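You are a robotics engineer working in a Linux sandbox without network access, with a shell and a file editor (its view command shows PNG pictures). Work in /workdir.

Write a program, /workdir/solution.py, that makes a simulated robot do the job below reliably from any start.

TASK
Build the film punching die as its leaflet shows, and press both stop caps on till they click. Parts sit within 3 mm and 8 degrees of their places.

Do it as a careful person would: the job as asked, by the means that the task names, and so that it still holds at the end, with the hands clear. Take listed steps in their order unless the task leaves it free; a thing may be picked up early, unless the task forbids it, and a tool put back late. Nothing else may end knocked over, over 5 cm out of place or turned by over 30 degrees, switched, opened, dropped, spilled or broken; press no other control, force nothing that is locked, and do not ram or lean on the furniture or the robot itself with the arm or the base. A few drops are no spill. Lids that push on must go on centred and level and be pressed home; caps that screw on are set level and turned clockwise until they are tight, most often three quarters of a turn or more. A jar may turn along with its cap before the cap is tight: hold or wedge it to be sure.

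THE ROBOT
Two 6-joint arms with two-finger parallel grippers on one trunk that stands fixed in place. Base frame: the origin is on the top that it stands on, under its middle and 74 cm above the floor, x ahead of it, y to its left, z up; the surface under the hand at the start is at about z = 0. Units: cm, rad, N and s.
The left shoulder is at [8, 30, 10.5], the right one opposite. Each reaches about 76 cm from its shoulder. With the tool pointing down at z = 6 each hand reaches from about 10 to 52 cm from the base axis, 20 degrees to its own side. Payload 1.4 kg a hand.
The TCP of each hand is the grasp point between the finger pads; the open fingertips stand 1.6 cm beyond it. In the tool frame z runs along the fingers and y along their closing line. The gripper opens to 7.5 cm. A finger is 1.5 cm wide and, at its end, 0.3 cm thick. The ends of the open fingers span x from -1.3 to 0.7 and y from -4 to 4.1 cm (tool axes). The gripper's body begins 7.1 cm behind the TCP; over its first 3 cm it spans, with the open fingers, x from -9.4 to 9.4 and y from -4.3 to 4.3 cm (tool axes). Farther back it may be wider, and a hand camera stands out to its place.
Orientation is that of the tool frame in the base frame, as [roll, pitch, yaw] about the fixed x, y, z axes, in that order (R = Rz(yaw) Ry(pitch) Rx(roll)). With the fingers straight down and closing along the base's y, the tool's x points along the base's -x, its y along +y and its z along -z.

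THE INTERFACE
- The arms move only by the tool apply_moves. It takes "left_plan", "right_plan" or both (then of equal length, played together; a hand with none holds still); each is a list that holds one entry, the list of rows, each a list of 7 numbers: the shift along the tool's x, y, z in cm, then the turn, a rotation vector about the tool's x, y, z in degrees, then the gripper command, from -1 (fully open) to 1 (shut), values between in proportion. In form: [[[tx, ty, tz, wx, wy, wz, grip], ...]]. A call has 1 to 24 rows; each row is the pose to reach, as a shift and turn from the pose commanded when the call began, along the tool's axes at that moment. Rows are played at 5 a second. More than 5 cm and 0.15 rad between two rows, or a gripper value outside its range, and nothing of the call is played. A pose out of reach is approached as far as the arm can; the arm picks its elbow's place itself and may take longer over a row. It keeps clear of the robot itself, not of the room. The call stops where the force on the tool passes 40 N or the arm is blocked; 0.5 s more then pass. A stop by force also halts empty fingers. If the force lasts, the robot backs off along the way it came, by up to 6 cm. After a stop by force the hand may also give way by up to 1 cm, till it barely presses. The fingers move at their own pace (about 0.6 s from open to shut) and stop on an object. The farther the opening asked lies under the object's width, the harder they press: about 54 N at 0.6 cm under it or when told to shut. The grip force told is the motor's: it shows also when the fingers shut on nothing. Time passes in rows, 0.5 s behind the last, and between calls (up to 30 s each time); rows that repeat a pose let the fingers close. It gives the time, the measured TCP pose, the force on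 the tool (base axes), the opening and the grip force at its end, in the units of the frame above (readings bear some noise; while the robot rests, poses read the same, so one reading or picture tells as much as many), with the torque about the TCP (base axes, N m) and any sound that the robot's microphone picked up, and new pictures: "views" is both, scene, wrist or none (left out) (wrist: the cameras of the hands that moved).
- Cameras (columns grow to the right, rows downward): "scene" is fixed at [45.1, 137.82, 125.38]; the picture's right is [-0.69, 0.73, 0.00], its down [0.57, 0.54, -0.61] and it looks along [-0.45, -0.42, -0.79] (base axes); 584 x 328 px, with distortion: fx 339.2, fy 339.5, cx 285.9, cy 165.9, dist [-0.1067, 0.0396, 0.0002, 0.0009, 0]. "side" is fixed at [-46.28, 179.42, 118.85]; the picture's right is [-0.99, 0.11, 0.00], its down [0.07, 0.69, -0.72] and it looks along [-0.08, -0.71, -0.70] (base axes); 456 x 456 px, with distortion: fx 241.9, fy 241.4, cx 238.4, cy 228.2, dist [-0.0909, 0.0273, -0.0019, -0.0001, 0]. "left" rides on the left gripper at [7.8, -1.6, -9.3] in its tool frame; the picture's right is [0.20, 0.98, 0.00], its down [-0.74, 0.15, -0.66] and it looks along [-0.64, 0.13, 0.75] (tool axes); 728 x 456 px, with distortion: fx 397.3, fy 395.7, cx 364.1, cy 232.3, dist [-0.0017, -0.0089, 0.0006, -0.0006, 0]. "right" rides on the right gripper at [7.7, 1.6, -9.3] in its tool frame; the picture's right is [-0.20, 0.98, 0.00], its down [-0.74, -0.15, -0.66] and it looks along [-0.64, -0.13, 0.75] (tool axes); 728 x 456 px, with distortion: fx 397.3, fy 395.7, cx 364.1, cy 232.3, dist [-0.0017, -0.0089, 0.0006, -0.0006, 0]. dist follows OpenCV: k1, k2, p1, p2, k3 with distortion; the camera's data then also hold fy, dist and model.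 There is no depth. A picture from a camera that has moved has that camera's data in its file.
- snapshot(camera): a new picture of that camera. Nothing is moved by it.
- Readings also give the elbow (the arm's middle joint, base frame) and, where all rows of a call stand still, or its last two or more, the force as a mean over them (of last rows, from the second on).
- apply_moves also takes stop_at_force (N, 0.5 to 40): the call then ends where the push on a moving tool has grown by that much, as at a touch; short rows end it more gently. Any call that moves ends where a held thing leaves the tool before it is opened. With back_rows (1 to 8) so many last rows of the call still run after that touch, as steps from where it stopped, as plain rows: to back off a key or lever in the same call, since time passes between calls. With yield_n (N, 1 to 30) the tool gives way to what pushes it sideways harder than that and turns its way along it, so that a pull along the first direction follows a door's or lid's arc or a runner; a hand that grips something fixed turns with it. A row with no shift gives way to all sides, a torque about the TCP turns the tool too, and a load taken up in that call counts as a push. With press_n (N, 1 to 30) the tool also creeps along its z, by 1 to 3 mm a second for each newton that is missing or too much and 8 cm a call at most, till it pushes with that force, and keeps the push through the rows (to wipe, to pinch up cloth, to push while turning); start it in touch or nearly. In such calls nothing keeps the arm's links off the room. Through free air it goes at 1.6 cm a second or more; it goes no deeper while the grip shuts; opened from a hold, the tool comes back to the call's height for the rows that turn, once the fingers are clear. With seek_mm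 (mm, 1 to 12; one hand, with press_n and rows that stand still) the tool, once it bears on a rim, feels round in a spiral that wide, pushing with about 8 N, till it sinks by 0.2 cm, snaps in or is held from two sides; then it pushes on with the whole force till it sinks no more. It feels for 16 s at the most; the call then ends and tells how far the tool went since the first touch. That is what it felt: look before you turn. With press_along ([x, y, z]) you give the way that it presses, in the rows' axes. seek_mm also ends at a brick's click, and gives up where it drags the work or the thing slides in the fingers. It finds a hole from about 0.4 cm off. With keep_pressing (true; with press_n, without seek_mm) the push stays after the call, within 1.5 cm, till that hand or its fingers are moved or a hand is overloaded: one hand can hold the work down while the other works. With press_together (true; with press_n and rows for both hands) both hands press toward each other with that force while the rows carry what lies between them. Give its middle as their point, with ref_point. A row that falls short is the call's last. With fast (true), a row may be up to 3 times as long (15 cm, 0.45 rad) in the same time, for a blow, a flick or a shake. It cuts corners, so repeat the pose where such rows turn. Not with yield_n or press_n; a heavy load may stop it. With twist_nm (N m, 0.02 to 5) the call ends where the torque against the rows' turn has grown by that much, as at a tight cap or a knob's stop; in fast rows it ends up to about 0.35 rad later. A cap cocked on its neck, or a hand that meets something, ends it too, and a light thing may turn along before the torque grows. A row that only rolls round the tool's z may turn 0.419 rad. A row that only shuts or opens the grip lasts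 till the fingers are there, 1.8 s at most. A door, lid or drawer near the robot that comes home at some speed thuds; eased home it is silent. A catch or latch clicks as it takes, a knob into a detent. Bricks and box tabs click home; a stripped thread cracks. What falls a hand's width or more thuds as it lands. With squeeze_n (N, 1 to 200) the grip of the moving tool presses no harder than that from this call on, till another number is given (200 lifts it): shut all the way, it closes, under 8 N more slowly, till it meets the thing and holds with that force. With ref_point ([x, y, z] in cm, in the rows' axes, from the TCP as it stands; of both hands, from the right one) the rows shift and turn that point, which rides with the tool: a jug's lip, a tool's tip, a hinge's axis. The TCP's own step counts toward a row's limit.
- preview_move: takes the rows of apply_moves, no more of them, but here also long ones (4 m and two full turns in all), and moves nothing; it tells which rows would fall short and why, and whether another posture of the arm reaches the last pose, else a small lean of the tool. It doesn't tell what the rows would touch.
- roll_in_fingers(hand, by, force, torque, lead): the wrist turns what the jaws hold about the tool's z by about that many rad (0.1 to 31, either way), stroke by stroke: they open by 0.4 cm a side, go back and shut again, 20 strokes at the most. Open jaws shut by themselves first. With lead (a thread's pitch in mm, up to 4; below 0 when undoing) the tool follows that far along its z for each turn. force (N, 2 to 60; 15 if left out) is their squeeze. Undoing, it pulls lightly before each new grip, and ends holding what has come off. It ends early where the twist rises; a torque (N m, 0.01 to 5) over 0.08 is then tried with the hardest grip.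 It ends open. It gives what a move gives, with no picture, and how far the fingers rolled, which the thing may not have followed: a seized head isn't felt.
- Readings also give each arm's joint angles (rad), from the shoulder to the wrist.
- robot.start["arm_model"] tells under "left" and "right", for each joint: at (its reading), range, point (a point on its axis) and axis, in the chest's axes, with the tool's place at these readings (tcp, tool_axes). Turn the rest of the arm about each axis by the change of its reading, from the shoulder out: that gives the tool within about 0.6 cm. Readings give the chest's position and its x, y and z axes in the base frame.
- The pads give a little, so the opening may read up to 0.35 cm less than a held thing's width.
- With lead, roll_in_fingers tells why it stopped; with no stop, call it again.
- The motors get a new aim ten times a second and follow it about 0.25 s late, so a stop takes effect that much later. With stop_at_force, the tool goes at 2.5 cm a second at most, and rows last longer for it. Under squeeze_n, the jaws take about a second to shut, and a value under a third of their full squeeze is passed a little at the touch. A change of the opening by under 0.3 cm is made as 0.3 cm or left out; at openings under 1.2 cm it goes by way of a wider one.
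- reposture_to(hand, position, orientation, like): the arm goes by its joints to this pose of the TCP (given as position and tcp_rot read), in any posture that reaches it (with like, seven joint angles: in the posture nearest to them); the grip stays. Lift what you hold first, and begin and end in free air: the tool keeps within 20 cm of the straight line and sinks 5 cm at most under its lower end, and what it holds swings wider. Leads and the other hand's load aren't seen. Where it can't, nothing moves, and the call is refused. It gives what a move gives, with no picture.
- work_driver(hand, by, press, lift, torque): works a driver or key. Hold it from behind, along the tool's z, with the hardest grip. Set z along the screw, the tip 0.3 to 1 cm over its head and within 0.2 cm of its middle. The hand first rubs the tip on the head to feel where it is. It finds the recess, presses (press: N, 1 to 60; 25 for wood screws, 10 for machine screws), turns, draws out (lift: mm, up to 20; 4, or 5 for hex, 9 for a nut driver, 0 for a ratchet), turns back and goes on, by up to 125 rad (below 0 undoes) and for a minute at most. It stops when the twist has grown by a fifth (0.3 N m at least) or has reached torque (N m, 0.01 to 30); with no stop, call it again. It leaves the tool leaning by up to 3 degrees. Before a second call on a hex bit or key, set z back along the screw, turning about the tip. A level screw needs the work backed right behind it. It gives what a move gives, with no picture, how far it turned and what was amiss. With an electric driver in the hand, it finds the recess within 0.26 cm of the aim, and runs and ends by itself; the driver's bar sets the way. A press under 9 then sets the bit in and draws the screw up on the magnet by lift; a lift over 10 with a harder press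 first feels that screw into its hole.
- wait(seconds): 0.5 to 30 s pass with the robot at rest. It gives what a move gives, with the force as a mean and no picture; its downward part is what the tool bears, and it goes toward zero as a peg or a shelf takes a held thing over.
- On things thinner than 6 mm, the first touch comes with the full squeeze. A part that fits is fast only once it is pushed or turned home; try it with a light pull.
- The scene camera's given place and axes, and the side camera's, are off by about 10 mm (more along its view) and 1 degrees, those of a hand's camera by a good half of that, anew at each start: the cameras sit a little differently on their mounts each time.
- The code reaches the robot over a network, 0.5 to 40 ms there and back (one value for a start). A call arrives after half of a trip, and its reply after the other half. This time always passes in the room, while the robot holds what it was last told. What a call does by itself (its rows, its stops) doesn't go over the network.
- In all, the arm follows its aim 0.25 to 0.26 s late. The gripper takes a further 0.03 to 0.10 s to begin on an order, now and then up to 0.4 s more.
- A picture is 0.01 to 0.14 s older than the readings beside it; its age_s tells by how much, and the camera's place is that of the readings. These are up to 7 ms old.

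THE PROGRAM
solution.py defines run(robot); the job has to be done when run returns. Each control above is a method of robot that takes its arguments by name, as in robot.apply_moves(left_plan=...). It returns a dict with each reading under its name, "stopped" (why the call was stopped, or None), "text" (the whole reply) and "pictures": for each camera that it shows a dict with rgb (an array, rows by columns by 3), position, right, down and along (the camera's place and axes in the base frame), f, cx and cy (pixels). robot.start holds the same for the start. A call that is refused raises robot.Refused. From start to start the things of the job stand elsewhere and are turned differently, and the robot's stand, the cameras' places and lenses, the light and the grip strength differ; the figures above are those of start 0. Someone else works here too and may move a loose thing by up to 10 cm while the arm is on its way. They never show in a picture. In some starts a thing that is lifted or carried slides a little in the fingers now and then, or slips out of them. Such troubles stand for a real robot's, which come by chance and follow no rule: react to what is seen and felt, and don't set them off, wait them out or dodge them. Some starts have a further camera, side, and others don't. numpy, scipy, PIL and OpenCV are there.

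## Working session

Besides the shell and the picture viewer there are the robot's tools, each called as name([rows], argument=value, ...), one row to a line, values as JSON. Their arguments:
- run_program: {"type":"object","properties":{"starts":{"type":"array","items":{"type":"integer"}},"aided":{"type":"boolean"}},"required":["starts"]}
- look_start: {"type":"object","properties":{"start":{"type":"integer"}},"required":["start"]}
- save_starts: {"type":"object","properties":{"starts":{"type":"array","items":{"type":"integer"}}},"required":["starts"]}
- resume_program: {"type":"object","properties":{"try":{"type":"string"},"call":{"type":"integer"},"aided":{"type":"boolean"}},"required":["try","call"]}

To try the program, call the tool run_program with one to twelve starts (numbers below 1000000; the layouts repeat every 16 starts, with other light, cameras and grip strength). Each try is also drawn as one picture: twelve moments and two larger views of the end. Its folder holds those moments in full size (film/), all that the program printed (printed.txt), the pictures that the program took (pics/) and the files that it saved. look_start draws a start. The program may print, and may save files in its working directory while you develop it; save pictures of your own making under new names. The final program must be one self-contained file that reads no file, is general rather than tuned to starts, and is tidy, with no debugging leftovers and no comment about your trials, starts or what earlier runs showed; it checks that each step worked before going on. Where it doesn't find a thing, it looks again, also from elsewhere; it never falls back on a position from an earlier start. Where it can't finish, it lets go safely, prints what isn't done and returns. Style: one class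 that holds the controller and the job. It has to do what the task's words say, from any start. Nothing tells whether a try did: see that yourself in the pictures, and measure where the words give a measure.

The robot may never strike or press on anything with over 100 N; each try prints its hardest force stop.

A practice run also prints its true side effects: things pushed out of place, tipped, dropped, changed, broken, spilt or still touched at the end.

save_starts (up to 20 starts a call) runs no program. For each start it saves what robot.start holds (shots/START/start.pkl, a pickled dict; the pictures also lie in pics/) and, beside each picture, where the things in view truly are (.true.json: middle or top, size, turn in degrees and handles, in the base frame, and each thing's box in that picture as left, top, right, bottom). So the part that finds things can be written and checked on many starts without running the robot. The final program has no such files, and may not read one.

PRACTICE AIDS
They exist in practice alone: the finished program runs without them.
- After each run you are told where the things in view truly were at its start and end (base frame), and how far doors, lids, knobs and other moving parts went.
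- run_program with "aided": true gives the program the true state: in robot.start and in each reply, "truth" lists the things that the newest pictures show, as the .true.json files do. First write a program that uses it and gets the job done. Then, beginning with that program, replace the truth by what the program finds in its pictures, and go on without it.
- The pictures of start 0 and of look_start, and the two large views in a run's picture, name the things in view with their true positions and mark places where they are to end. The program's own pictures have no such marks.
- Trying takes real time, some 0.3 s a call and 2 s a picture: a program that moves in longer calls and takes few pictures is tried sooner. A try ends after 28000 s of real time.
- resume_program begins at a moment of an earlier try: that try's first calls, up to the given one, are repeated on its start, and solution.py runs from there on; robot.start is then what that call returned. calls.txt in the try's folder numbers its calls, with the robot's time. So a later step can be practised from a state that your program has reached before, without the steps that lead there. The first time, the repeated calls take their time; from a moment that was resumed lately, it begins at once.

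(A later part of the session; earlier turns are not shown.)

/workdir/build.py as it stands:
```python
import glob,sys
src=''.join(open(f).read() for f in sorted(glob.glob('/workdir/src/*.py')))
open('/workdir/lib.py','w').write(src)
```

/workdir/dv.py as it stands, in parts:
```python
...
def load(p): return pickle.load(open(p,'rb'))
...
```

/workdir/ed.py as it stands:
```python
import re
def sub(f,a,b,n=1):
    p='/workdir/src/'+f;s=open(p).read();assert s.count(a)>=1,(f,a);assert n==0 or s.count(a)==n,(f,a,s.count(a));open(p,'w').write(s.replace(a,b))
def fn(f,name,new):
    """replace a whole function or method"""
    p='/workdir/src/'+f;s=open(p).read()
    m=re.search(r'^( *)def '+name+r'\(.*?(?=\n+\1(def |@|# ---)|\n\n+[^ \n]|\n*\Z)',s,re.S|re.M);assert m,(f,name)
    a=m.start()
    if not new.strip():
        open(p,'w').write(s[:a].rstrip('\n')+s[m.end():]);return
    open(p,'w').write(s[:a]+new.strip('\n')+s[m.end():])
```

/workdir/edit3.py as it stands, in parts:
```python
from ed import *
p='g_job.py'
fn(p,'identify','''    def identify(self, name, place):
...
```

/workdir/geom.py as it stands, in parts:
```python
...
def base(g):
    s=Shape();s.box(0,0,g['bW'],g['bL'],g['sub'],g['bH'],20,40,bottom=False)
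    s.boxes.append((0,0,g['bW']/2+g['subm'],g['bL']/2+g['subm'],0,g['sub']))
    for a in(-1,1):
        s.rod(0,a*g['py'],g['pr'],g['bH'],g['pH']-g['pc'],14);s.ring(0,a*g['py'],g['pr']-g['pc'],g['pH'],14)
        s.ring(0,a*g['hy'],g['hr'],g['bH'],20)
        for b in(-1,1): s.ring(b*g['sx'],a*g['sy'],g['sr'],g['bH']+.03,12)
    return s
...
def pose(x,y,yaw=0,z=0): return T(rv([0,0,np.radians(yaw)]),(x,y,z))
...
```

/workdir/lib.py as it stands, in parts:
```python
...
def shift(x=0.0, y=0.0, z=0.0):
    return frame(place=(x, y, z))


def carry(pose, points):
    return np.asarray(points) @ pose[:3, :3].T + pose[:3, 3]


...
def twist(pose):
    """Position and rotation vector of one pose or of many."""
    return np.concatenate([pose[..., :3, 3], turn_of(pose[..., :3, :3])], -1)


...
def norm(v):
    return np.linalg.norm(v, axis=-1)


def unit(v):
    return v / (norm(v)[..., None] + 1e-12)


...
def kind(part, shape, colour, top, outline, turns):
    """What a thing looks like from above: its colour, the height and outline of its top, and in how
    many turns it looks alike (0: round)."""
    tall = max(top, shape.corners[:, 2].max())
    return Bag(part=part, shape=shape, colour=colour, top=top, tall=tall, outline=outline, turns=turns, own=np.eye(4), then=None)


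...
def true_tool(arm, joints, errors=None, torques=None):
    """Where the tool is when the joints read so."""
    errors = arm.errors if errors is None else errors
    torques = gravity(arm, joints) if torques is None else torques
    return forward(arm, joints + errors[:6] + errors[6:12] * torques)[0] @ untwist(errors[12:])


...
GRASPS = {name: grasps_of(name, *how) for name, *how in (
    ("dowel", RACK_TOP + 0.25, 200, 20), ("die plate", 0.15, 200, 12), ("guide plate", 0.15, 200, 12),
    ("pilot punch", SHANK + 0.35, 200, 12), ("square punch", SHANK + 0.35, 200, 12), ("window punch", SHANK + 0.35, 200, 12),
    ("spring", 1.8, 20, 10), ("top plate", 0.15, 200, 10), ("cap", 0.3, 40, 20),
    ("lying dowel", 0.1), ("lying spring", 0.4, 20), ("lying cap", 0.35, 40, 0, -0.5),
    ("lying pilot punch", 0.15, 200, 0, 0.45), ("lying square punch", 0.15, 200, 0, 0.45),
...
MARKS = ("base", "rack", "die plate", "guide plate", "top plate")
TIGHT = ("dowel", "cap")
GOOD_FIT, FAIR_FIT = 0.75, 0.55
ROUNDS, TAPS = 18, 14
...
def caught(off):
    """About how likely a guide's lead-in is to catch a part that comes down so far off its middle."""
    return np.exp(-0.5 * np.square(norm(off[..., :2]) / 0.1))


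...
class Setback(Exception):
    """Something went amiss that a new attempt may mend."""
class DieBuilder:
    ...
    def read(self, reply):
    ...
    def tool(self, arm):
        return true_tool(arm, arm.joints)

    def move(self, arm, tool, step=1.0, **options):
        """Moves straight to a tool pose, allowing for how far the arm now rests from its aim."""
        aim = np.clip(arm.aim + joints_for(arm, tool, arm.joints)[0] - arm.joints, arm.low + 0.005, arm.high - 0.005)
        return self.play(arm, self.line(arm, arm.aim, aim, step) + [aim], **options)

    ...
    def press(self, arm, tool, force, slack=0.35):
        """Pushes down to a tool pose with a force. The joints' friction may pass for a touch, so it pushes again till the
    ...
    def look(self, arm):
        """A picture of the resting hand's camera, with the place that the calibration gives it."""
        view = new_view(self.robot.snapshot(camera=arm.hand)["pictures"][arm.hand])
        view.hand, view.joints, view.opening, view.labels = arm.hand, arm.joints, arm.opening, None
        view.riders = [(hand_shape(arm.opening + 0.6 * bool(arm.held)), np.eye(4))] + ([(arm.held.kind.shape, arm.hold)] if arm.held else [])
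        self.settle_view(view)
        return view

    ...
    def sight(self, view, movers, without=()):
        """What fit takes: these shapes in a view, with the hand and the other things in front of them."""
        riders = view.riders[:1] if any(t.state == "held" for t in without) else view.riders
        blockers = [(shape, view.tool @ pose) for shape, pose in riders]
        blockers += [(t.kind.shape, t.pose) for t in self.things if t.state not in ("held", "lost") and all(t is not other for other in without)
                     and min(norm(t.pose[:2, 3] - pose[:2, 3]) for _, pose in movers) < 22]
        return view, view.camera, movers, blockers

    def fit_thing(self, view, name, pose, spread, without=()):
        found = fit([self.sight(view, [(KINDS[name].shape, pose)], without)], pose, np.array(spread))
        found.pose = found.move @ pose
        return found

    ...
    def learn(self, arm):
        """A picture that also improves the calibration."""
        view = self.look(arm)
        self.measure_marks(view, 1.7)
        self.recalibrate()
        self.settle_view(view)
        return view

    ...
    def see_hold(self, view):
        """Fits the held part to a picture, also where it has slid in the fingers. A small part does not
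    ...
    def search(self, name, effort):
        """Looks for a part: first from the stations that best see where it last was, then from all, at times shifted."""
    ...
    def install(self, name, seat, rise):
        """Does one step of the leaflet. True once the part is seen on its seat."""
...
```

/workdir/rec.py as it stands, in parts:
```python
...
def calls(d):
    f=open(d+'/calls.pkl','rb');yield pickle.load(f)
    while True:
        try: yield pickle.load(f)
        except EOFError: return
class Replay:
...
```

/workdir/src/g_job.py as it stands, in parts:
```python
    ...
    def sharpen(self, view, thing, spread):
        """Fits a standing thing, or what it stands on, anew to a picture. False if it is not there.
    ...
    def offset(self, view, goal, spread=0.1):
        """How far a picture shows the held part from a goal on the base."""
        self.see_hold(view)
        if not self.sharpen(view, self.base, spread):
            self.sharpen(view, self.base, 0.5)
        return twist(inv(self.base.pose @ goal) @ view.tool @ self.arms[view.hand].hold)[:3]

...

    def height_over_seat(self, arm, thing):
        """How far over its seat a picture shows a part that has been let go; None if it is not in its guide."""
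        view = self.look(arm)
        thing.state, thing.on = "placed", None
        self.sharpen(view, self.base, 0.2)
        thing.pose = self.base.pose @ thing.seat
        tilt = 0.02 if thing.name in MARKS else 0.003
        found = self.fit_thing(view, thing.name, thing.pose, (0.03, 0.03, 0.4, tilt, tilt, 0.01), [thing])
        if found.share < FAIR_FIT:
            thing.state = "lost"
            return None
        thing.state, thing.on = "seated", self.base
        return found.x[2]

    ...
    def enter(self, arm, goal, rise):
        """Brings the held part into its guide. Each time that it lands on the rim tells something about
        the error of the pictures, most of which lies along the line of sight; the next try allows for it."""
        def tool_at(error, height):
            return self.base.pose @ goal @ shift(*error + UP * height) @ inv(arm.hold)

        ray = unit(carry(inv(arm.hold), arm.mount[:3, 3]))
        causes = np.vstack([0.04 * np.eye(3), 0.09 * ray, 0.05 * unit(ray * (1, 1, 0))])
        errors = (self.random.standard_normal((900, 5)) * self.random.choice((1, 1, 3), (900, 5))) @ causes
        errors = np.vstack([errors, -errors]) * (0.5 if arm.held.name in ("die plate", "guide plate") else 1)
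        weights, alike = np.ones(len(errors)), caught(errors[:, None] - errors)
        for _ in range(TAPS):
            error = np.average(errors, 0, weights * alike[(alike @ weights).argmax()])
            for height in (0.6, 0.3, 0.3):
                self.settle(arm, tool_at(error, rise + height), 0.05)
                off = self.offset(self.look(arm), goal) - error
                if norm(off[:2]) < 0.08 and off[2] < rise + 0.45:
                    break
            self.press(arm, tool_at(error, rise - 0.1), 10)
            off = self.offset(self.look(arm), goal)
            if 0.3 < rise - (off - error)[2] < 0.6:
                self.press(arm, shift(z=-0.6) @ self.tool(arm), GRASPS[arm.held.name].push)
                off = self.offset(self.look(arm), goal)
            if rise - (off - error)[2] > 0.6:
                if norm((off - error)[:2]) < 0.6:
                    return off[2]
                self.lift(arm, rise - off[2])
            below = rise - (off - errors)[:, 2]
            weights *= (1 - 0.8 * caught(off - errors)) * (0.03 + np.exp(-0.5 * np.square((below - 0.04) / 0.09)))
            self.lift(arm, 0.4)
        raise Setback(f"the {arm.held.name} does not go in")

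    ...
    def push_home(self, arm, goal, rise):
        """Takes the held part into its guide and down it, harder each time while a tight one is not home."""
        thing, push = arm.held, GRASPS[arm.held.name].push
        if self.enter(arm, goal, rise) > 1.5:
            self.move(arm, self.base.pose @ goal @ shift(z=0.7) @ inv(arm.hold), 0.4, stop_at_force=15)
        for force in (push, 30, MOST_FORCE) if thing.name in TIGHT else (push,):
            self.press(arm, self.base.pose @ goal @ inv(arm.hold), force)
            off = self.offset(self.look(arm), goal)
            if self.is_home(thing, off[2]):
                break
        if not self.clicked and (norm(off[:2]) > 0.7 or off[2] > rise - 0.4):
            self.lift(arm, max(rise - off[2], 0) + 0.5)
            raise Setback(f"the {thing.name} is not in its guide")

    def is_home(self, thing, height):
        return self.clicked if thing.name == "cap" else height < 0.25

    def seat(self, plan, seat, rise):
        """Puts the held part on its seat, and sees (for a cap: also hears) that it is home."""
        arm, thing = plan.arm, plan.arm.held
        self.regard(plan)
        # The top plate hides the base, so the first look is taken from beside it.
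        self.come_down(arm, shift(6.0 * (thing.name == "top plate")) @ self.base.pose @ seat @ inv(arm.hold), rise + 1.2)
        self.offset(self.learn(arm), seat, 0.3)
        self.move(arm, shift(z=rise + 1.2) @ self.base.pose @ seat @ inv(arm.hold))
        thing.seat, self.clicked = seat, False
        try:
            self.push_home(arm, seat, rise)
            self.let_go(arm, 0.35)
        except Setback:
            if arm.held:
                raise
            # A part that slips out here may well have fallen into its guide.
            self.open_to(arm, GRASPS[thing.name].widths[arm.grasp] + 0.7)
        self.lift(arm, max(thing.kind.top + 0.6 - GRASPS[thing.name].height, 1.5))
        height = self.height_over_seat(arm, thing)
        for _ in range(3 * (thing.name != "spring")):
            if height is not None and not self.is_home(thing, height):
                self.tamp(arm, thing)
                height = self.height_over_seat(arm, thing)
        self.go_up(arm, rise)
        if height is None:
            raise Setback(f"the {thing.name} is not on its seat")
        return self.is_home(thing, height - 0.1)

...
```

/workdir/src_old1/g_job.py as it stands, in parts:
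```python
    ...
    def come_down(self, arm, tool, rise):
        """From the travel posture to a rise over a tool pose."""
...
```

View /workdir/v/a.png

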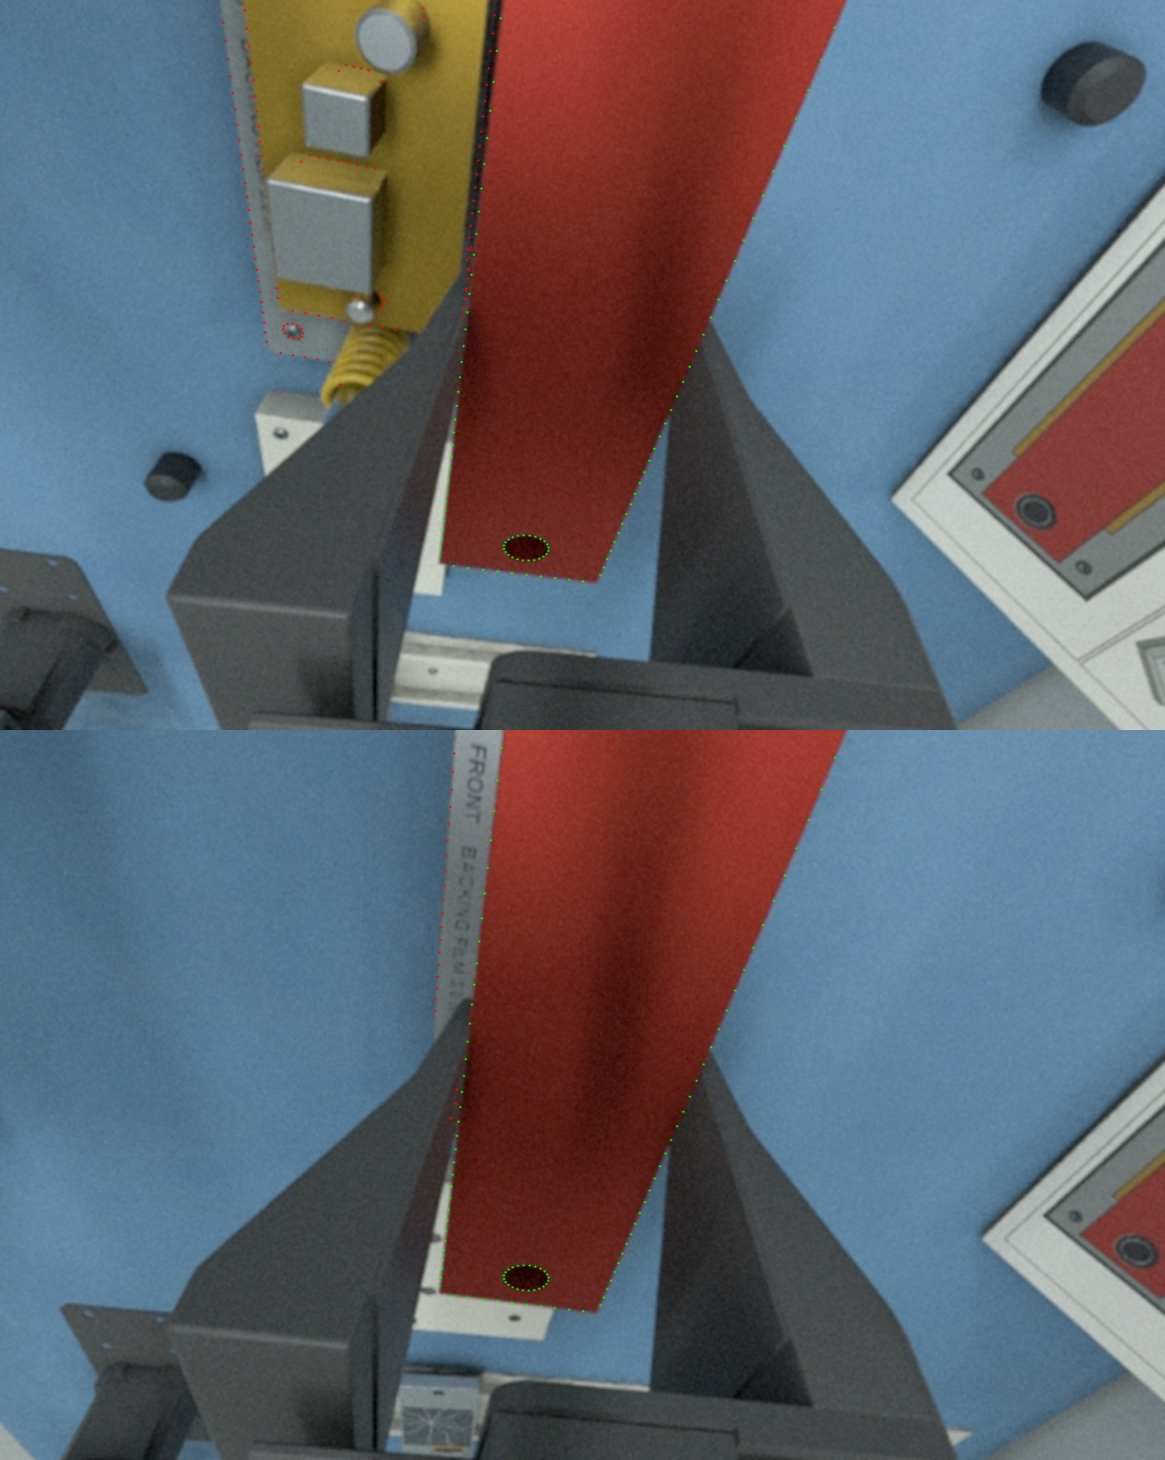

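```bash
cd /workdir; cat > rp.py <<'E'
"""replay a run from a checkpoint up to a call; gives the builder and the last view"""
import sys,pickle,glob; from lib import *; import lib
from rec import *
np.set_printoptions(precision=2,suppress=True,linewidth=200)
OFF=[0,-30,-10,-30,-40,0,-20,-40,-40,-40,-10,-30,-10,-30,-40,-30]
class Stop(BaseException): pass
def until(d,step,method,count=1,mod=lib):
    n,B=pickle.load(open(f'{d}/ck_{step}.pkl','rb'))
    for t in B.things: t.kind=KINDS[t.name]
    R=Replay(d)
    for _ in range(n): next(R.it)
    R.n=n;B.robot=R;got=[]
    g=getattr(B,method)
    def w(*a,**k):
        got.append(a)
        if len(got)>=count: raise Stop()
        return g(*a,**k)
    setattr(B,method,w)
    try: B.install(*STEPS[step])
    except Stop: pass
    delattr(B,method)
    return B,got[-1]
def truth_at(d,n):
    for i,c in enumerate(calls(d)):
        if i==n: return c[2].get('truth')
E
cat > t21.py <<'E'
from rp import *
out=[]
for d in sorted(glob.glob('runs/030_start*')):
    B,(view,goal,*_)=until(d,9,'offset')
    t=[t for t in truth_at(d,B.robot.n) if t['name']=='red top plate'][0]
    true=np.array(t['centre'])-(27.5,40.5+OFF[int(d.split('start')[1])%16],6.6)
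    B.robot=None;B.reply=None;out.append((d,B,view,goal,true))
pickle.dump(out,open('top.pkl','wb'))
E
python3 t21.py; cat > t22.py <<'E'
from rp import *
for d,B,view,goal,true in pickle.load(open('top.pkl','rb')):
    for t in B.things: t.kind=KINDS[t.name]
    arm=B.arms[view.hand];B.see_hold(view)
    def err(move): return carry(inv(move@B.base.pose),carry(view.tool@arm.hold,(0,0,.6)))-(0,0,6.6)-true
    print(d,'prior',err(np.eye(4)))
    group=[t for t in B.things if t is B.base or t.on is B.base]
    for label,movers in (('marks',[t for t in group if t.name in MARKS]),('+punch',[t for t in group if t.name in MARKS or 'punch' in t.name]),('all',group)):
        s=''
        for seed in range(3):
            f=fit([B.sight(view,[(t.kind.shape,t.pose) for t in movers],movers)],B.base.pose,np.array([.3,.3,.3,.012,.012,.3/12.5]),seed)
            s+=' %s %.2f/%d'%(err(f.move),f.share,f.count)
        print('   ',label,s)
E
python3 t22.py
```

```text
runs/030_start208 prior [-0.01  0.21 -0.  ]
    marks  [ 0.14  0.04 -0.1 ] 0.88/62 [ 0.12  0.03 -0.15] 0.88/62 [ 0.12  0.04 -0.14] 0.89/61
    +punch  [ 0.19 -0.21  0.3 ] 0.81/238 [ 0.19 -0.21  0.3 ] 0.81/237 [ 0.19 -0.21  0.3 ] 0.81/237
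    all  [0.13 0.11 0.17] 0.79/287 [0.13 0.1  0.17] 0.78/286 [0.13 0.1  0.17] 0.79/286
runs/030_start209 prior [ 0.06  0.02 -0.01]
    marks  [ 0.12 -0.02  0.09] 0.98/64 [ 0.12 -0.02  0.09] 0.98/64 [ 0.12 -0.02  0.09] 0.98/64
    +punch  [ 0.09 -0.08  0.08] 0.92/317 [ 0.09 -0.08  0.08] 0.92/317 [ 0.09 -0.08  0.08] 0.92/317
    all  [ 0.1  -0.08  0.08] 0.90/386 [ 0.09 -0.08  0.07] 0.89/386 [ 0.09 -0.08  0.07] 0.90/386
runs/030_start210 prior [-0.02  0.   -0.06]
    marks  [ 0.1  -0.47 -0.04] 0.72/76 [ 0.03  0.24 -0.15] 0.99/61 [ 0.1  -0.47 -0.04] 0.72/76
    +punch  [ 0.07  0.27 -0.11] 0.83/264 [ 0.07  0.27 -0.1 ] 0.83/264 [ 0.07  0.27 -0.11] 0.83/264
    all  [0.11 0.1  0.07] 0.79/313 [0.11 0.11 0.07] 0.80/312 [ 0.07  0.26 -0.12] 0.80/308
runs/030_start211 prior [ 0.06 -0.12 -0.01]
    marks  [-0.08 -0.6  -0.72] 0.80/102 [ 0.15 -0.2   0.09] 0.71/126 [ 0.16 -0.57 -0.29] 0.75/138
    +punch  [ 0.1  -0.23  0.02] 0.80/376 [ 0.1  -0.23  0.02] 0.80/373 [ 0.1  -0.23  0.03] 0.80/374
    all  [ 0.11 -0.24 -0.01] 0.78/448 [ 0.11 -0.24  0.  ] 0.78/446 [ 0.11 -0.24  0.02] 0.78/449
runs/030_start212 prior [-0.01 -0.09  0.07]
    marks  [0.17 0.04 0.14] 0.74/124 [0.17 0.04 0.14] 0.74/124 [0.16 0.04 0.16] 0.76/117
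    +punch  [ 0.1  -0.12  0.11] 0.76/322 [ 0.11 -0.12  0.11] 0.76/322 [ 0.1  -0.12  0.11] 0.76/323
    all  [ 0.1  -0.13  0.1 ] 0.76/391 [ 0.1  -0.13  0.1 ] 0.77/391 [ 0.1  -0.13  0.1 ] 0.77/391
runs/030_start213 prior [ 0.07  0.12 -0.09]
    marks  [-0.03  0.24 -0.01] 1.00/55 [-0.03  0.24 -0.01] 1.00/55 [-0.03  0.24 -0.01] 1.00/55
    +punch  [0.21 0.21 0.37] 0.78/250 [0.21 0.21 0.37] 0.78/251 [0.21 0.21 0.37] 0.78/250
    all  [0.12 0.16 0.13] 0.73/302 [0.12 0.17 0.13] 0.73/304 [0.12 0.16 0.12] 0.73/302
runs/030_start214 prior [ 0.03 -0.03 -0.03]
    marks  [ 0.2  -0.47 -0.49] 0.92/122 [ 0.21 -0.47 -0.52] 0.91/129 [ 0.2  -0.47 -0.48] 0.92/122
    +punch  [ 0.1  -0.06  0.2 ] 0.82/331 [ 0.09 -0.08  0.04] 0.84/329 [ 0.09 -0.08  0.03] 0.84/329
    all  [ 0.1  -0.07  0.03] 0.82/399 [ 0.1  -0.07  0.02] 0.83/399 [ 0.1  -0.07  0.03] 0.82/400
runs/030_start215 prior [-0.13 -0.2   0.05]
    marks  [-0.01 -0.02 -0.14] 0.89/70 [-0.01  0.02 -0.09] 0.96/64 [-0.01  0.04 -0.08] 0.96/64
    +punch  [0.07 0.01 0.2 ] 0.84/299 [0.07 0.01 0.2 ] 0.84/299 [0.07 0.01 0.2 ] 0.84/299
    all  [ 0.08 -0.01  0.18] 0.83/377 [ 0.03 -0.06 -0.03] 0.88/342 [ 0.04 -0.06 -0.03] 0.88/343
```

```bash
cd /workdir; cat > t23.py <<'E'
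from rp import *
import copy
for d in sorted(glob.glob('runs/030_start*')):
    off=OFF[int(d.split('start')[1])%16]
    B,(arm,)=until(d,9,'learn',2);R=B.robot
    e0,p0=arm.errors.copy(),B.base.mark.pose.copy();n0=len(B.sightings)
    v=B.learn(arm);B.see_hold(v);print(d,arm.hand,'sighted',[(round(s.miss,1)) for s in B.sightings[n0:]])
    for k in range(3):
        while True:
            c=next(R.it);R.n+=1
            if c[0]=='snapshot': break
            B.read(c[2])
        B.robot=Bag(snapshot=lambda **k:c[2]);v=B.look(arm);B.see_hold(v)
        t=[t for t in c[2]['truth'] if t['name']=='red top plate'][0];true=np.array(t['centre'])-(27.5,40.5+off,6.6)
        err=lambda base,tool:carry(inv(base),carry(tool@arm.hold,(0,0,.6)))-(0,0,6.6)-true
        s='   before learn %s after %s'%(err(p0,true_tool(arm,v.joints,e0)),err(B.base.pose,v.tool))
        movers=[t for t in B.things if (t is B.base or t.on is B.base) and t.name in MARKS]
        for sp in (.1,.2):
            f=fit([B.sight(v,[(t.kind.shape,t.pose) for t in movers],movers)],B.base.pose,np.array([sp,sp,sp,.04*sp,.04*sp,sp/12.5]))
            s+=' | fit %s %.2f/%d'%(err(f.move@B.base.pose,v.tool),f.share,f.count)
        print(s,'tilt',t['tilt'])
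        if true[2]<2.6: break
E
python3 t23.py
```

```text
runs/030_start208 left sighted []
   before learn [-0.04  0.22  0.1 ] after [-0.04  0.22  0.1 ] | fit [0.02 0.22 0.07] 0.99/38 | fit [0.02 0.22 0.06] 1.00/38 tilt 1
   before learn [0.06 0.1  0.11] after [0.06 0.1  0.11] | fit [0.04 0.21 0.23] 0.89/49 | fit [0.04 0.27 0.23] 0.89/49 tilt 0
   before learn [-0.02  0.06  0.05] after [-0.02  0.06  0.05] | fit [-0.01  0.06  0.12] 0.81/50 | fit [-0.02  0.18  0.22] 0.83/50 tilt 1
runs/030_start209 left sighted []
   before learn [-0.01 -0.08 -0.03] after [-0.01 -0.08 -0.03] | fit [ 0.02 -0.12  0.  ] 0.95/22 | fit [ 0.03 -0.14  0.02] 0.98/22 tilt 0
   before learn [-0.02 -0.04 -0.03] after [-0.02 -0.04 -0.03] | fit [ 0.01 -0.06 -0.02] 0.94/21 | fit [ 0.01 -0.07 -0.01] 0.94/21 tilt 0
runs/030_start210 left sighted []
   before learn [-0.04  0.03 -0.03] after [-0.04  0.03 -0.03] | fit [-0.02  0.03 -0.02] 0.94/17 | fit [-0.02  0.03 -0.02] 0.94/17 tilt 0
   before learn [-0.01  0.01 -0.03] after [-0.01  0.01 -0.03] | fit [ 0.04  0.01 -0.02] 0.94/17 | fit [ 0.04  0.01 -0.02] 0.94/17 tilt 0
   before learn [-0.09  0.1   0.01] after [-0.09  0.1   0.01] | fit [-0.03  0.11  0.02] 0.94/16 | fit [-0.03  0.1   0.02] 0.94/16 tilt 0
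runs/030_start211 left sighted []
   before learn [ 0.04 -0.27  0.  ] after [ 0.04 -0.27  0.  ] | fit [ 0.12 -0.3   0.13] 0.94/44 | fit [ 0.15 -0.21  0.13] 0.91/44 tilt 2
   before learn [ 0.03 -0.17  0.03] after [ 0.03 -0.17  0.03] | fit [-0.01 -0.13 -0.02] 0.92/23 | fit [-0.01 -0.12 -0.02] 0.91/23 tilt 2
   before learn [ 0.1  -0.16 -0.05] after [ 0.1  -0.16 -0.05] | fit [ 0.04 -0.21  0.  ] 0.90/22 | fit [ 0.04 -0.22  0.01] 0.90/22 tilt 2
runs/030_start212 left sighted []
   before learn [-0.16 -0.13  0.05] after [-0.16 -0.13  0.05] | fit [ 0.02 -0.13  0.03] 0.90/21 | fit [ 0.02 -0.13  0.03] 0.90/21 tilt 2
   before learn [-0.09 -0.18 -0.01] after [-0.09 -0.18 -0.01] | fit [ 0.1  -0.18 -0.03] 0.85/20 | fit [ 0.1  -0.18 -0.03] 0.85/20 tilt 2
   before learn [-0.08 -0.12  0.02] after [-0.08 -0.12  0.02] | fit [ 0.06 -0.12 -0.  ] 0.83/21 | fit [ 0.06 -0.12 -0.  ] 0.83/21 tilt 3
runs/030_start213 left sighted []
   before learn [-0.05  0.21 -0.03] after [-0.05  0.21 -0.03] | fit [-0.04  0.21 -0.03] 0.85/20 | fit [-0.04  0.21 -0.03] 0.85/20 tilt 0
   before learn [-0.06  0.18 -0.02] after [-0.06  0.18 -0.02] | fit [-0.05  0.23  0.03] 0.83/21 | fit [-0.04  0.18 -0.02] 0.81/21 tilt 0
   before learn [ 0.04  0.18 -0.1 ] after [ 0.04  0.18 -0.1 ] | fit [ 0.05  0.18 -0.1 ] 0.84/19 | fit [ 0.05  0.18 -0.1 ] 0.84/19 tilt 0
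runs/030_start214 left sighted []
   before learn [ 0.06 -0.08 -0.03] after [ 0.06 -0.08 -0.03] | fit [ 0.   -0.09 -0.02] 0.90/20 | fit [ 0.   -0.07 -0.03] 0.90/20 tilt 2
   before learn [ 0.03 -0.04 -0.06] after [ 0.03 -0.04 -0.06] | fit [-0.01 -0.05 -0.04] 0.89/19 | fit [-0.01 -0.06 -0.04] 0.89/19 tilt 2
   before learn [-0.03 -0.03  0.02] after [-0.03 -0.03  0.02] | fit [-0.04 -0.07  0.05] 0.94/20 | fit [-0.04 -0.07  0.06] 0.94/20 tilt 2
runs/030_start215 left sighted []
   before learn [-0.16 -0.24  0.13] after [-0.16 -0.24  0.13] | fit [ 0.02 -0.24  0.1 ] 0.95/20 | fit [ 0.02 -0.24  0.1 ] 0.95/20 tilt 0
   before learn [-0.17 -0.21  0.14] after [-0.17 -0.21  0.14] | fit [ 0.02 -0.21  0.11] 0.95/19 | fit [ 0.02 -0.21  0.11] 0.95/19 tilt 0
   before learn [-0.16 -0.16  0.12] after [-0.16 -0.16  0.12] | fit [-0.   -0.14 -0.03] 0.81/64 | fit [-0.01 -0.12 -0.04] 0.81/64 tilt 1
```

```bash
cd /workdir; cat > t24.py <<'E'
from rp import *
for d in ['runs/030_start211','runs/030_start212','runs/030_start214']:
    for k in (1,2,3,4):
        B,(v,goal,*_)=until(d,9,'offset',k);A=B.arms[v.hand]
        tw=twist(inv(B.base.pose@goal)@v.tool@A.hold);t=[t for t in truth_at(d,B.robot.n) if t['name']=='red top plate'][0]
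        print(d,B.robot.n,tw[:3],tw[3:]/DEG,'base tilt',twist(B.base.pose)[3:5]/DEG,'q',A.joints,'aim-q',(A.aim-A.joints)/DEG,t['tilt'])
print(A.low,A.high,t)
E
python3 t24.py
```

```text
runs/030_start211 751 [0.08 6.01 3.3 ] [-0.47  0.35  0.16] base tilt [0. 0.] q [ 0.72  0.38  1.43  1.35  1.59 -0.91] aim-q [-0.07 -1.33 -0.2   0.5   0.19 -0.67] 0
runs/030_start211 756 [0.06 0.01 3.2 ] [ 0.13 -0.1   0.04] base tilt [ 0.12 -0.98] q [ 0.84  0.18  1.67  1.28  1.6  -0.8 ] aim-q [ 0.02 -0.41 -0.86  0.88 -0.09 -0.54] 2
runs/030_start211 760 [-0.01 -0.03  2.82] [ 0.11 -0.2   0.07] base tilt [ 0.12 -1.33] q [ 0.85  0.16  1.71  1.26  1.6  -0.79] aim-q [-0.16 -0.86 -0.67  1.03 -0.27 -0.47] 2
runs/030_start211 763 [-0.1  -0.13  1.99] [ 0.18 -0.1   0.25] base tilt [ 0.12 -1.33] q [ 0.85  0.16  1.74  1.22  1.61 -0.79] aim-q [0. 0. 0. 0. 0. 0.] 2
runs/030_start212 558 [0.26 5.94 3.37] [-0.56  0.16 -0.11] base tilt [0. 0.] q [ 0.89  0.66  0.98  1.46  1.52 -0.63] aim-q [-0.06 -1.45 -1.06  1.17  0.9   0.22] 0
runs/030_start212 563 [0.08 0.09 3.28] [ 0.17 -0.31 -0.09] base tilt [-0.74 -1.06] q [ 1.01  0.43  1.33  1.31  1.54 -0.51] aim-q [ 0.12 -0.6  -1.17  0.99  0.75  0.37] 2
runs/030_start212 567 [ 0.03 -0.01  2.8 ] [-0.03  0.09  0.1 ] base tilt [-0.75 -1.08] q [ 1.01  0.43  1.35  1.29  1.54 -0.5 ] aim-q [ 0.11 -1.11 -0.42  0.45  0.69  0.05] 2
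runs/030_start212 570 [-0.21 -0.09  2.21] [ 0.95 -0.69  0.23] base tilt [-0.75 -1.08] q [ 1.01  0.4   1.41  1.24  1.54 -0.5 ] aim-q [0. 0. 0. 0. 0. 0.] 3
runs/030_start214 482 [0.09 5.98 3.38] [-0.68  0.02 -0.13] base tilt [0. 0.] q [ 0.45  0.19  1.68  1.33  1.55 -1.12] aim-q [-0.28 -1.46  0.29 -0.01  1.11 -0.  ] 1
runs/030_start214 487 [0.08 0.04 3.13] [ 0.17  0.04 -0.03] base tilt [-0.66 -1.98] q [ 0.55 -0.07  1.95  1.26  1.57 -1.02] aim-q [-0.45 -0.65  0.09  0.16  1.29 -0.65] 2
runs/030_start214 491 [-0.09 -0.    2.68] [-0.27  0.23 -0.09] base tilt [-0.68 -1.98] q [ 0.54 -0.06  1.97  1.25  1.57 -1.03] aim-q [-0.36 -1.28 -0.3   0.31  0.9  -0.02] 2
runs/030_start214 495 [ 0.02 -0.03  2.84] [-0.04 -0.34  0.11] base tilt [-0.68 -1.97] q [ 0.54 -0.07  1.97  1.25  1.56 -1.02] aim-q [ 0.11 -0.92 -0.64  0.49  1.39  0.23] 2
[-2.58 -1.54  0.03 -1.54  0.03 -2.06] [3.02 2.06 3.05 1.54 3.11 2.06] {'name': 'red top plate', 'centre': [27.3, 20.9, 9.7], 'size': [18.4, 4.8, 1.2], 'yaw': -90.0, 'tilt': 2, 'foot_top_z': [8.9, 10.6]}
```

```bash
cd /workdir; python3 - <<'E'
import glob,re,numpy as np
out=[]
for f in sorted(glob.glob('runs/0[23][0-9]_*/log.txt')):
    if not re.search('023|030',f): continue
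    L=open(f).read().split('\n');want=False
    for i,l in enumerate(L):
        if 'PICKED' in l: want=True
        if 'SET DOWN' in l or 'STEP' in l: want=False
        if 'STEP' in l: step=l.split()[2]
        if want and 'offset' in l:
            want=False;n=l.split(']')[0]
            fits=[x for x in L[max(0,i-22):i] if x.startswith(n+']') and re.search('fit (base|guide|die)',x)]
            m=re.search(r'\((\S+) (\S+) (\S+)\|(\S+) (\S+) (\S+)\) (\S+)/(\d+)',fits[-1]);v=np.array(m.groups(),float)
            out.append((np.linalg.norm(v[:3]),f[5:18],step,len(fits),v))
out.sort(key=lambda o:-o[0])
np.set_printoptions(suppress=True)
for o in out[:22]: print('%.2f'%o[0],*o[1:])
print(len(out),np.percentile([o[0] for o in out],[50,80,90,95]))
E
```

```text
Traceback (most recent call last):
  File "<stdin>", line 13, in <module>
IndexError: list index out of range
```

```bash
cd /workdir; python3 - <<'E'
import glob,re,numpy as np
out=[]
for f in sorted(glob.glob('runs/0[23][0-9]_*/log.txt')):
    if not re.search('023|030',f): continue
    L=open(f).read().split('\n');want=False
    for i,l in enumerate(L):
        if 'PICKED' in l: want=True
        if 'SET DOWN' in l or 'STEP' in l: want=False
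        if 'STEP' in l: step=l.split()[2]
        if want and 'offset' in l:
            want=False;n=l.split(']')[0]
            fits=[x for x in L[max(0,i-22):i] if x.startswith(n+']') and re.search('fit (base|guide|die)',x)]
            if not fits: continue
            m=re.search(r'\((\S+) (\S+) (\S+)\|(\S+) (\S+) (\S+)\) (\S+)/(\d+)',fits[-1]);v=np.array(m.groups(),float)
            out.append((np.linalg.norm(v[:3]),f[5:18],step,len(fits),v))
out.sort(key=lambda o:-o[0])
np.set_printoptions(suppress=True)
for o in out[:22]: print('%.2f'%o[0],*o[1:])
print(len(out),np.percentile([o[0] for o in out],[50,80,90,95]))
E
```

```text
1.09 023_start45/l 9 22 [ 1.06  0.   -0.27  0.    0.1   0.2   0.75 23.  ]
0.85 030_start211/ 9 1 [  0.29   0.51   0.61   0.1   -1.    -0.1    0.8  102.  ]
0.74 030_start214/ 4 17 [ -0.61   0.41   0.03   0.3   -0.2    0.3    0.74 380.  ]
0.70 030_start214/ 3 18 [-0.66  0.16 -0.17 -0.1   0.4   0.3   0.93 37.  ]
0.67 030_start214/ 2 18 [-0.62  0.24 -0.03  0.    0.2  -0.1   0.98 31.  ]
0.57 030_start211/ 2 5 [-0.57  0.03  0.01 -0.5  -0.4  -0.    0.91 46.  ]
0.56 023_start36/l 2 2 [-0.44 -0.09  0.33 -0.2   0.6  -0.5   0.89 50.  ]
0.49 023_start43/l 11 1 [ -0.43   0.13  -0.19   0.1    0.4    0.1    0.94 328.  ]
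0.48 030_start210/ 9 4 [ 0.15 -0.45  0.03  0.3  -0.2  -0.6   0.99 60.  ]
0.46 030_start214/ 11 1 [ -0.39   0.21  -0.13   0.4    0.     0.1    0.85 282.  ]
0.46 030_start212/ 2 6 [-0.28 -0.12  0.34 -0.2   0.7  -0.5   0.92 53.  ]
0.44 023_start36/l 3 2 [-0.31 -0.14  0.28 -0.3   0.7  -0.3   0.92 57.  ]
0.42 030_start214/ 9 1 [  0.16   0.3    0.25  -0.6   -2.     0.3    0.92 122.  ]
0.41 023_start39/l 2 2 [-0.31 -0.24  0.12  0.    0.1  -0.1   0.88 54.  ]
0.39 023_start52/l 2 2 [ -0.29  -0.09   0.25  -0.5    0.6   -0.1    0.85 132.  ]
0.39 023_start39/l 3 2 [-0.27 -0.17  0.22  0.    0.2  -0.2   0.9  52.  ]
0.37 023_start52/l 3 2 [-0.16  0.09  0.32 -0.4   0.5  -0.    0.94 40.  ]
0.36 030_start212/ 10 1 [ -0.33   0.15   0.04   0.4    0.2    0.1    0.87 236.  ]
0.36 030_start208/ 7 1 [ -0.13   0.33  -0.05   1.2    0.4   -0.2    0.93 117.  ]
0.36 023_start45/l 10 1 [  0.04   0.17  -0.31   0.6    0.1    0.5    0.85 142.  ]
0.35 030_start212/ 9 4 [  0.2   -0.08   0.28  -0.7   -1.1    0.3    0.83 112.  ]
0.35 023_start18/l 9 1 [ 0.05 -0.28 -0.2  -0.4   0.3  -0.1   0.92 55.  ]
205 [0.12569805 0.23090712 0.35104497 0.45332035]
```

```bash
cd /workdir; python3 - <<'E'
from ed import *
sub('g_job.py','''        # The top plate hides the base, so the first look is taken from beside it.
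        self.come_down(arm, shift(6.0 * (thing.name == "top plate")) @ self.base.pose @ seat @ inv(arm.hold), rise + 1.2)
        self.offset(self.learn(arm), seat, 0.3)
        self.move(arm, shift(z=rise + 1.2) @ self.base.pose @ seat @ inv(arm.hold))
''','''        self.come_down(arm, self.base.pose @ seat @ inv(arm.hold), rise + 1.2)
        # The top plate hides so much of the base that the calibration is the better guide.
        self.offset(self.learn(arm), seat, 0.15 if thing.name == "top plate" else 0.3)
''')
sub('g_job.py','''(0.5 if arm.held.name in ("die plate", "guide plate") else 1)
        weights, alike = np.ones(len(errors)), caught(errors[:, None] - errors)
        for _ in range(TAPS):''','''{"die plate": 0.5, "guide plate": 0.5, "top plate": 1.5}.get(name, 1)
        weights, alike = np.ones(len(errors)), caught(errors[:, None] - errors)
        for tap in range(TAPS):''')
sub('g_job.py','''        ray = unit(carry(inv(arm.hold), arm.mount[:3, 3]))
''','''        name, ray = arm.held.name, unit(carry(inv(arm.hold), arm.mount[:3, 3]))
''')
sub('g_job.py','''            if 0.3 < rise - (off - error)[2] < 0.6:
                self.press(arm, shift(z=-0.6) @ self.tool(arm), GRASPS[arm.held.name].push)
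''','''            if 0.1 < rise - (off - error)[2] < 0.6:
                self.press(arm, shift(z=-0.6) @ self.tool(arm), GRASPS[name].push + min(3 * tap, 12) * (name in TIGHT))
''')
sub('g_job.py','raise Setback(f"the {arm.held.name} does not go in")','raise Setback(f"the {name} does not go in")')
sub('g_job.py','off[2] > rise - 0.4):','off[2] > min(rise - 0.4, 1.0)):')
sub('g_job.py','return self.is_home(thing, height - 0.1)','return self.is_home(thing, height - 0.2)')
fn('g_job.py','height_over_seat','''    def height_over_seat(self, arm, thing):
        """How far over its seat a picture shows a part that has been let go; None if it is not in its guide."""
        view = self.look(arm)
        thing.state, thing.on, thing.mark = "placed", None, None
        self.sharpen(view, self.base, 0.2)
        tilt = 0.02 if thing.name in MARKS else 0.003
        found = self.fit_thing(view, thing.name, self.base.pose @ thing.seat, (0.03, 0.03, 0.4, tilt, tilt, 0.01), [thing])
        if found.share < FAIR_FIT:
            thing.state = "loose" if thing.name in MARKS and self.sharpen(view, thing, 0.6) else "lost"
            return None
        thing.state, thing.on, thing.pose = "seated", self.base, self.base.pose @ thing.seat
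        return found.x[2]
''')
E
python3 build.py; grep -n "\.mark\b" src/*.py | cut -c1-170
```

```text
src/d_arm.py:100:    marks = list({id(s.mark): s.mark for s in sightings}.values())
src/d_arm.py:107:            groups.append(Bag(arm=arms[hand], own=own, span=slice(k * size, (k + 1) * size), marks=[index[id(s.mark)] for s in own],
src/e_control.py:223:        self.sightings.append(new_sighting(self.arms[view.hand], view, view.camera, thing.mark, found.pose, found.info))
src/e_control.py:229:            if thing.name in MARKS and thing.state in ("fixed", "loose") and thing.mark:
src/e_control.py:232:                        rider.pose = thing.mark.pose @ inv(thing.pose) @ rider.pose
src/e_control.py:233:                thing.pose = thing.mark.pose
src/e_control.py:282:                thing.pose, thing.mark = pose, None
src/e_control.py:283:            elif thing.mark:
src/e_control.py:289:            if thing.name in MARKS and thing.state in ("fixed", "loose") and thing.mark and norm(thing.pose[:2, 3] - view.camera[:2, 3]) < 45:
src/g_job.py:98:        thing.state, thing.on, thing.mark = "placed", None, None
src/g_job.py:179:            thing.state, thing.mark, thing.set_down = "loose", Bag(pose=thing.pose), True
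```

```bash
cd /workdir; for d in runs/030_*; do echo $d $(stat -c %y $d/ck_0.pkl | cut -c12-19) $(stat -c %y $d/log.txt | cut -c12-19); done; du -sh runs; df -h . | tail -1
```

```text
runs/030_start208 06:21:54 06:39:11
runs/030_start209 06:21:50 06:34:00
runs/030_start210 06:21:52 06:33:21
runs/030_start211 06:21:53 06:38:11
runs/030_start212 06:21:18 06:35:03
runs/030_start213 06:22:00 06:32:29
runs/030_start214 06:21:56 06:33:30
runs/030_start215 06:21:20 06:34:05
24G	runs
/dev/vda        252G   26G   56G  32% /
```

```bash
cd /workdir; rm -rf runs/022_*/pics runs/023_*/pics runs/027_*/pics runs/028_*/pics runs/022_*/ov runs/027_*/ov; du -sh runs
cat solution.py
```

```text
22G	runs
import sys; sys.path.insert(0,'/workdir')
from dbg import *
def run(robot):
    go(robot,most=4)
```

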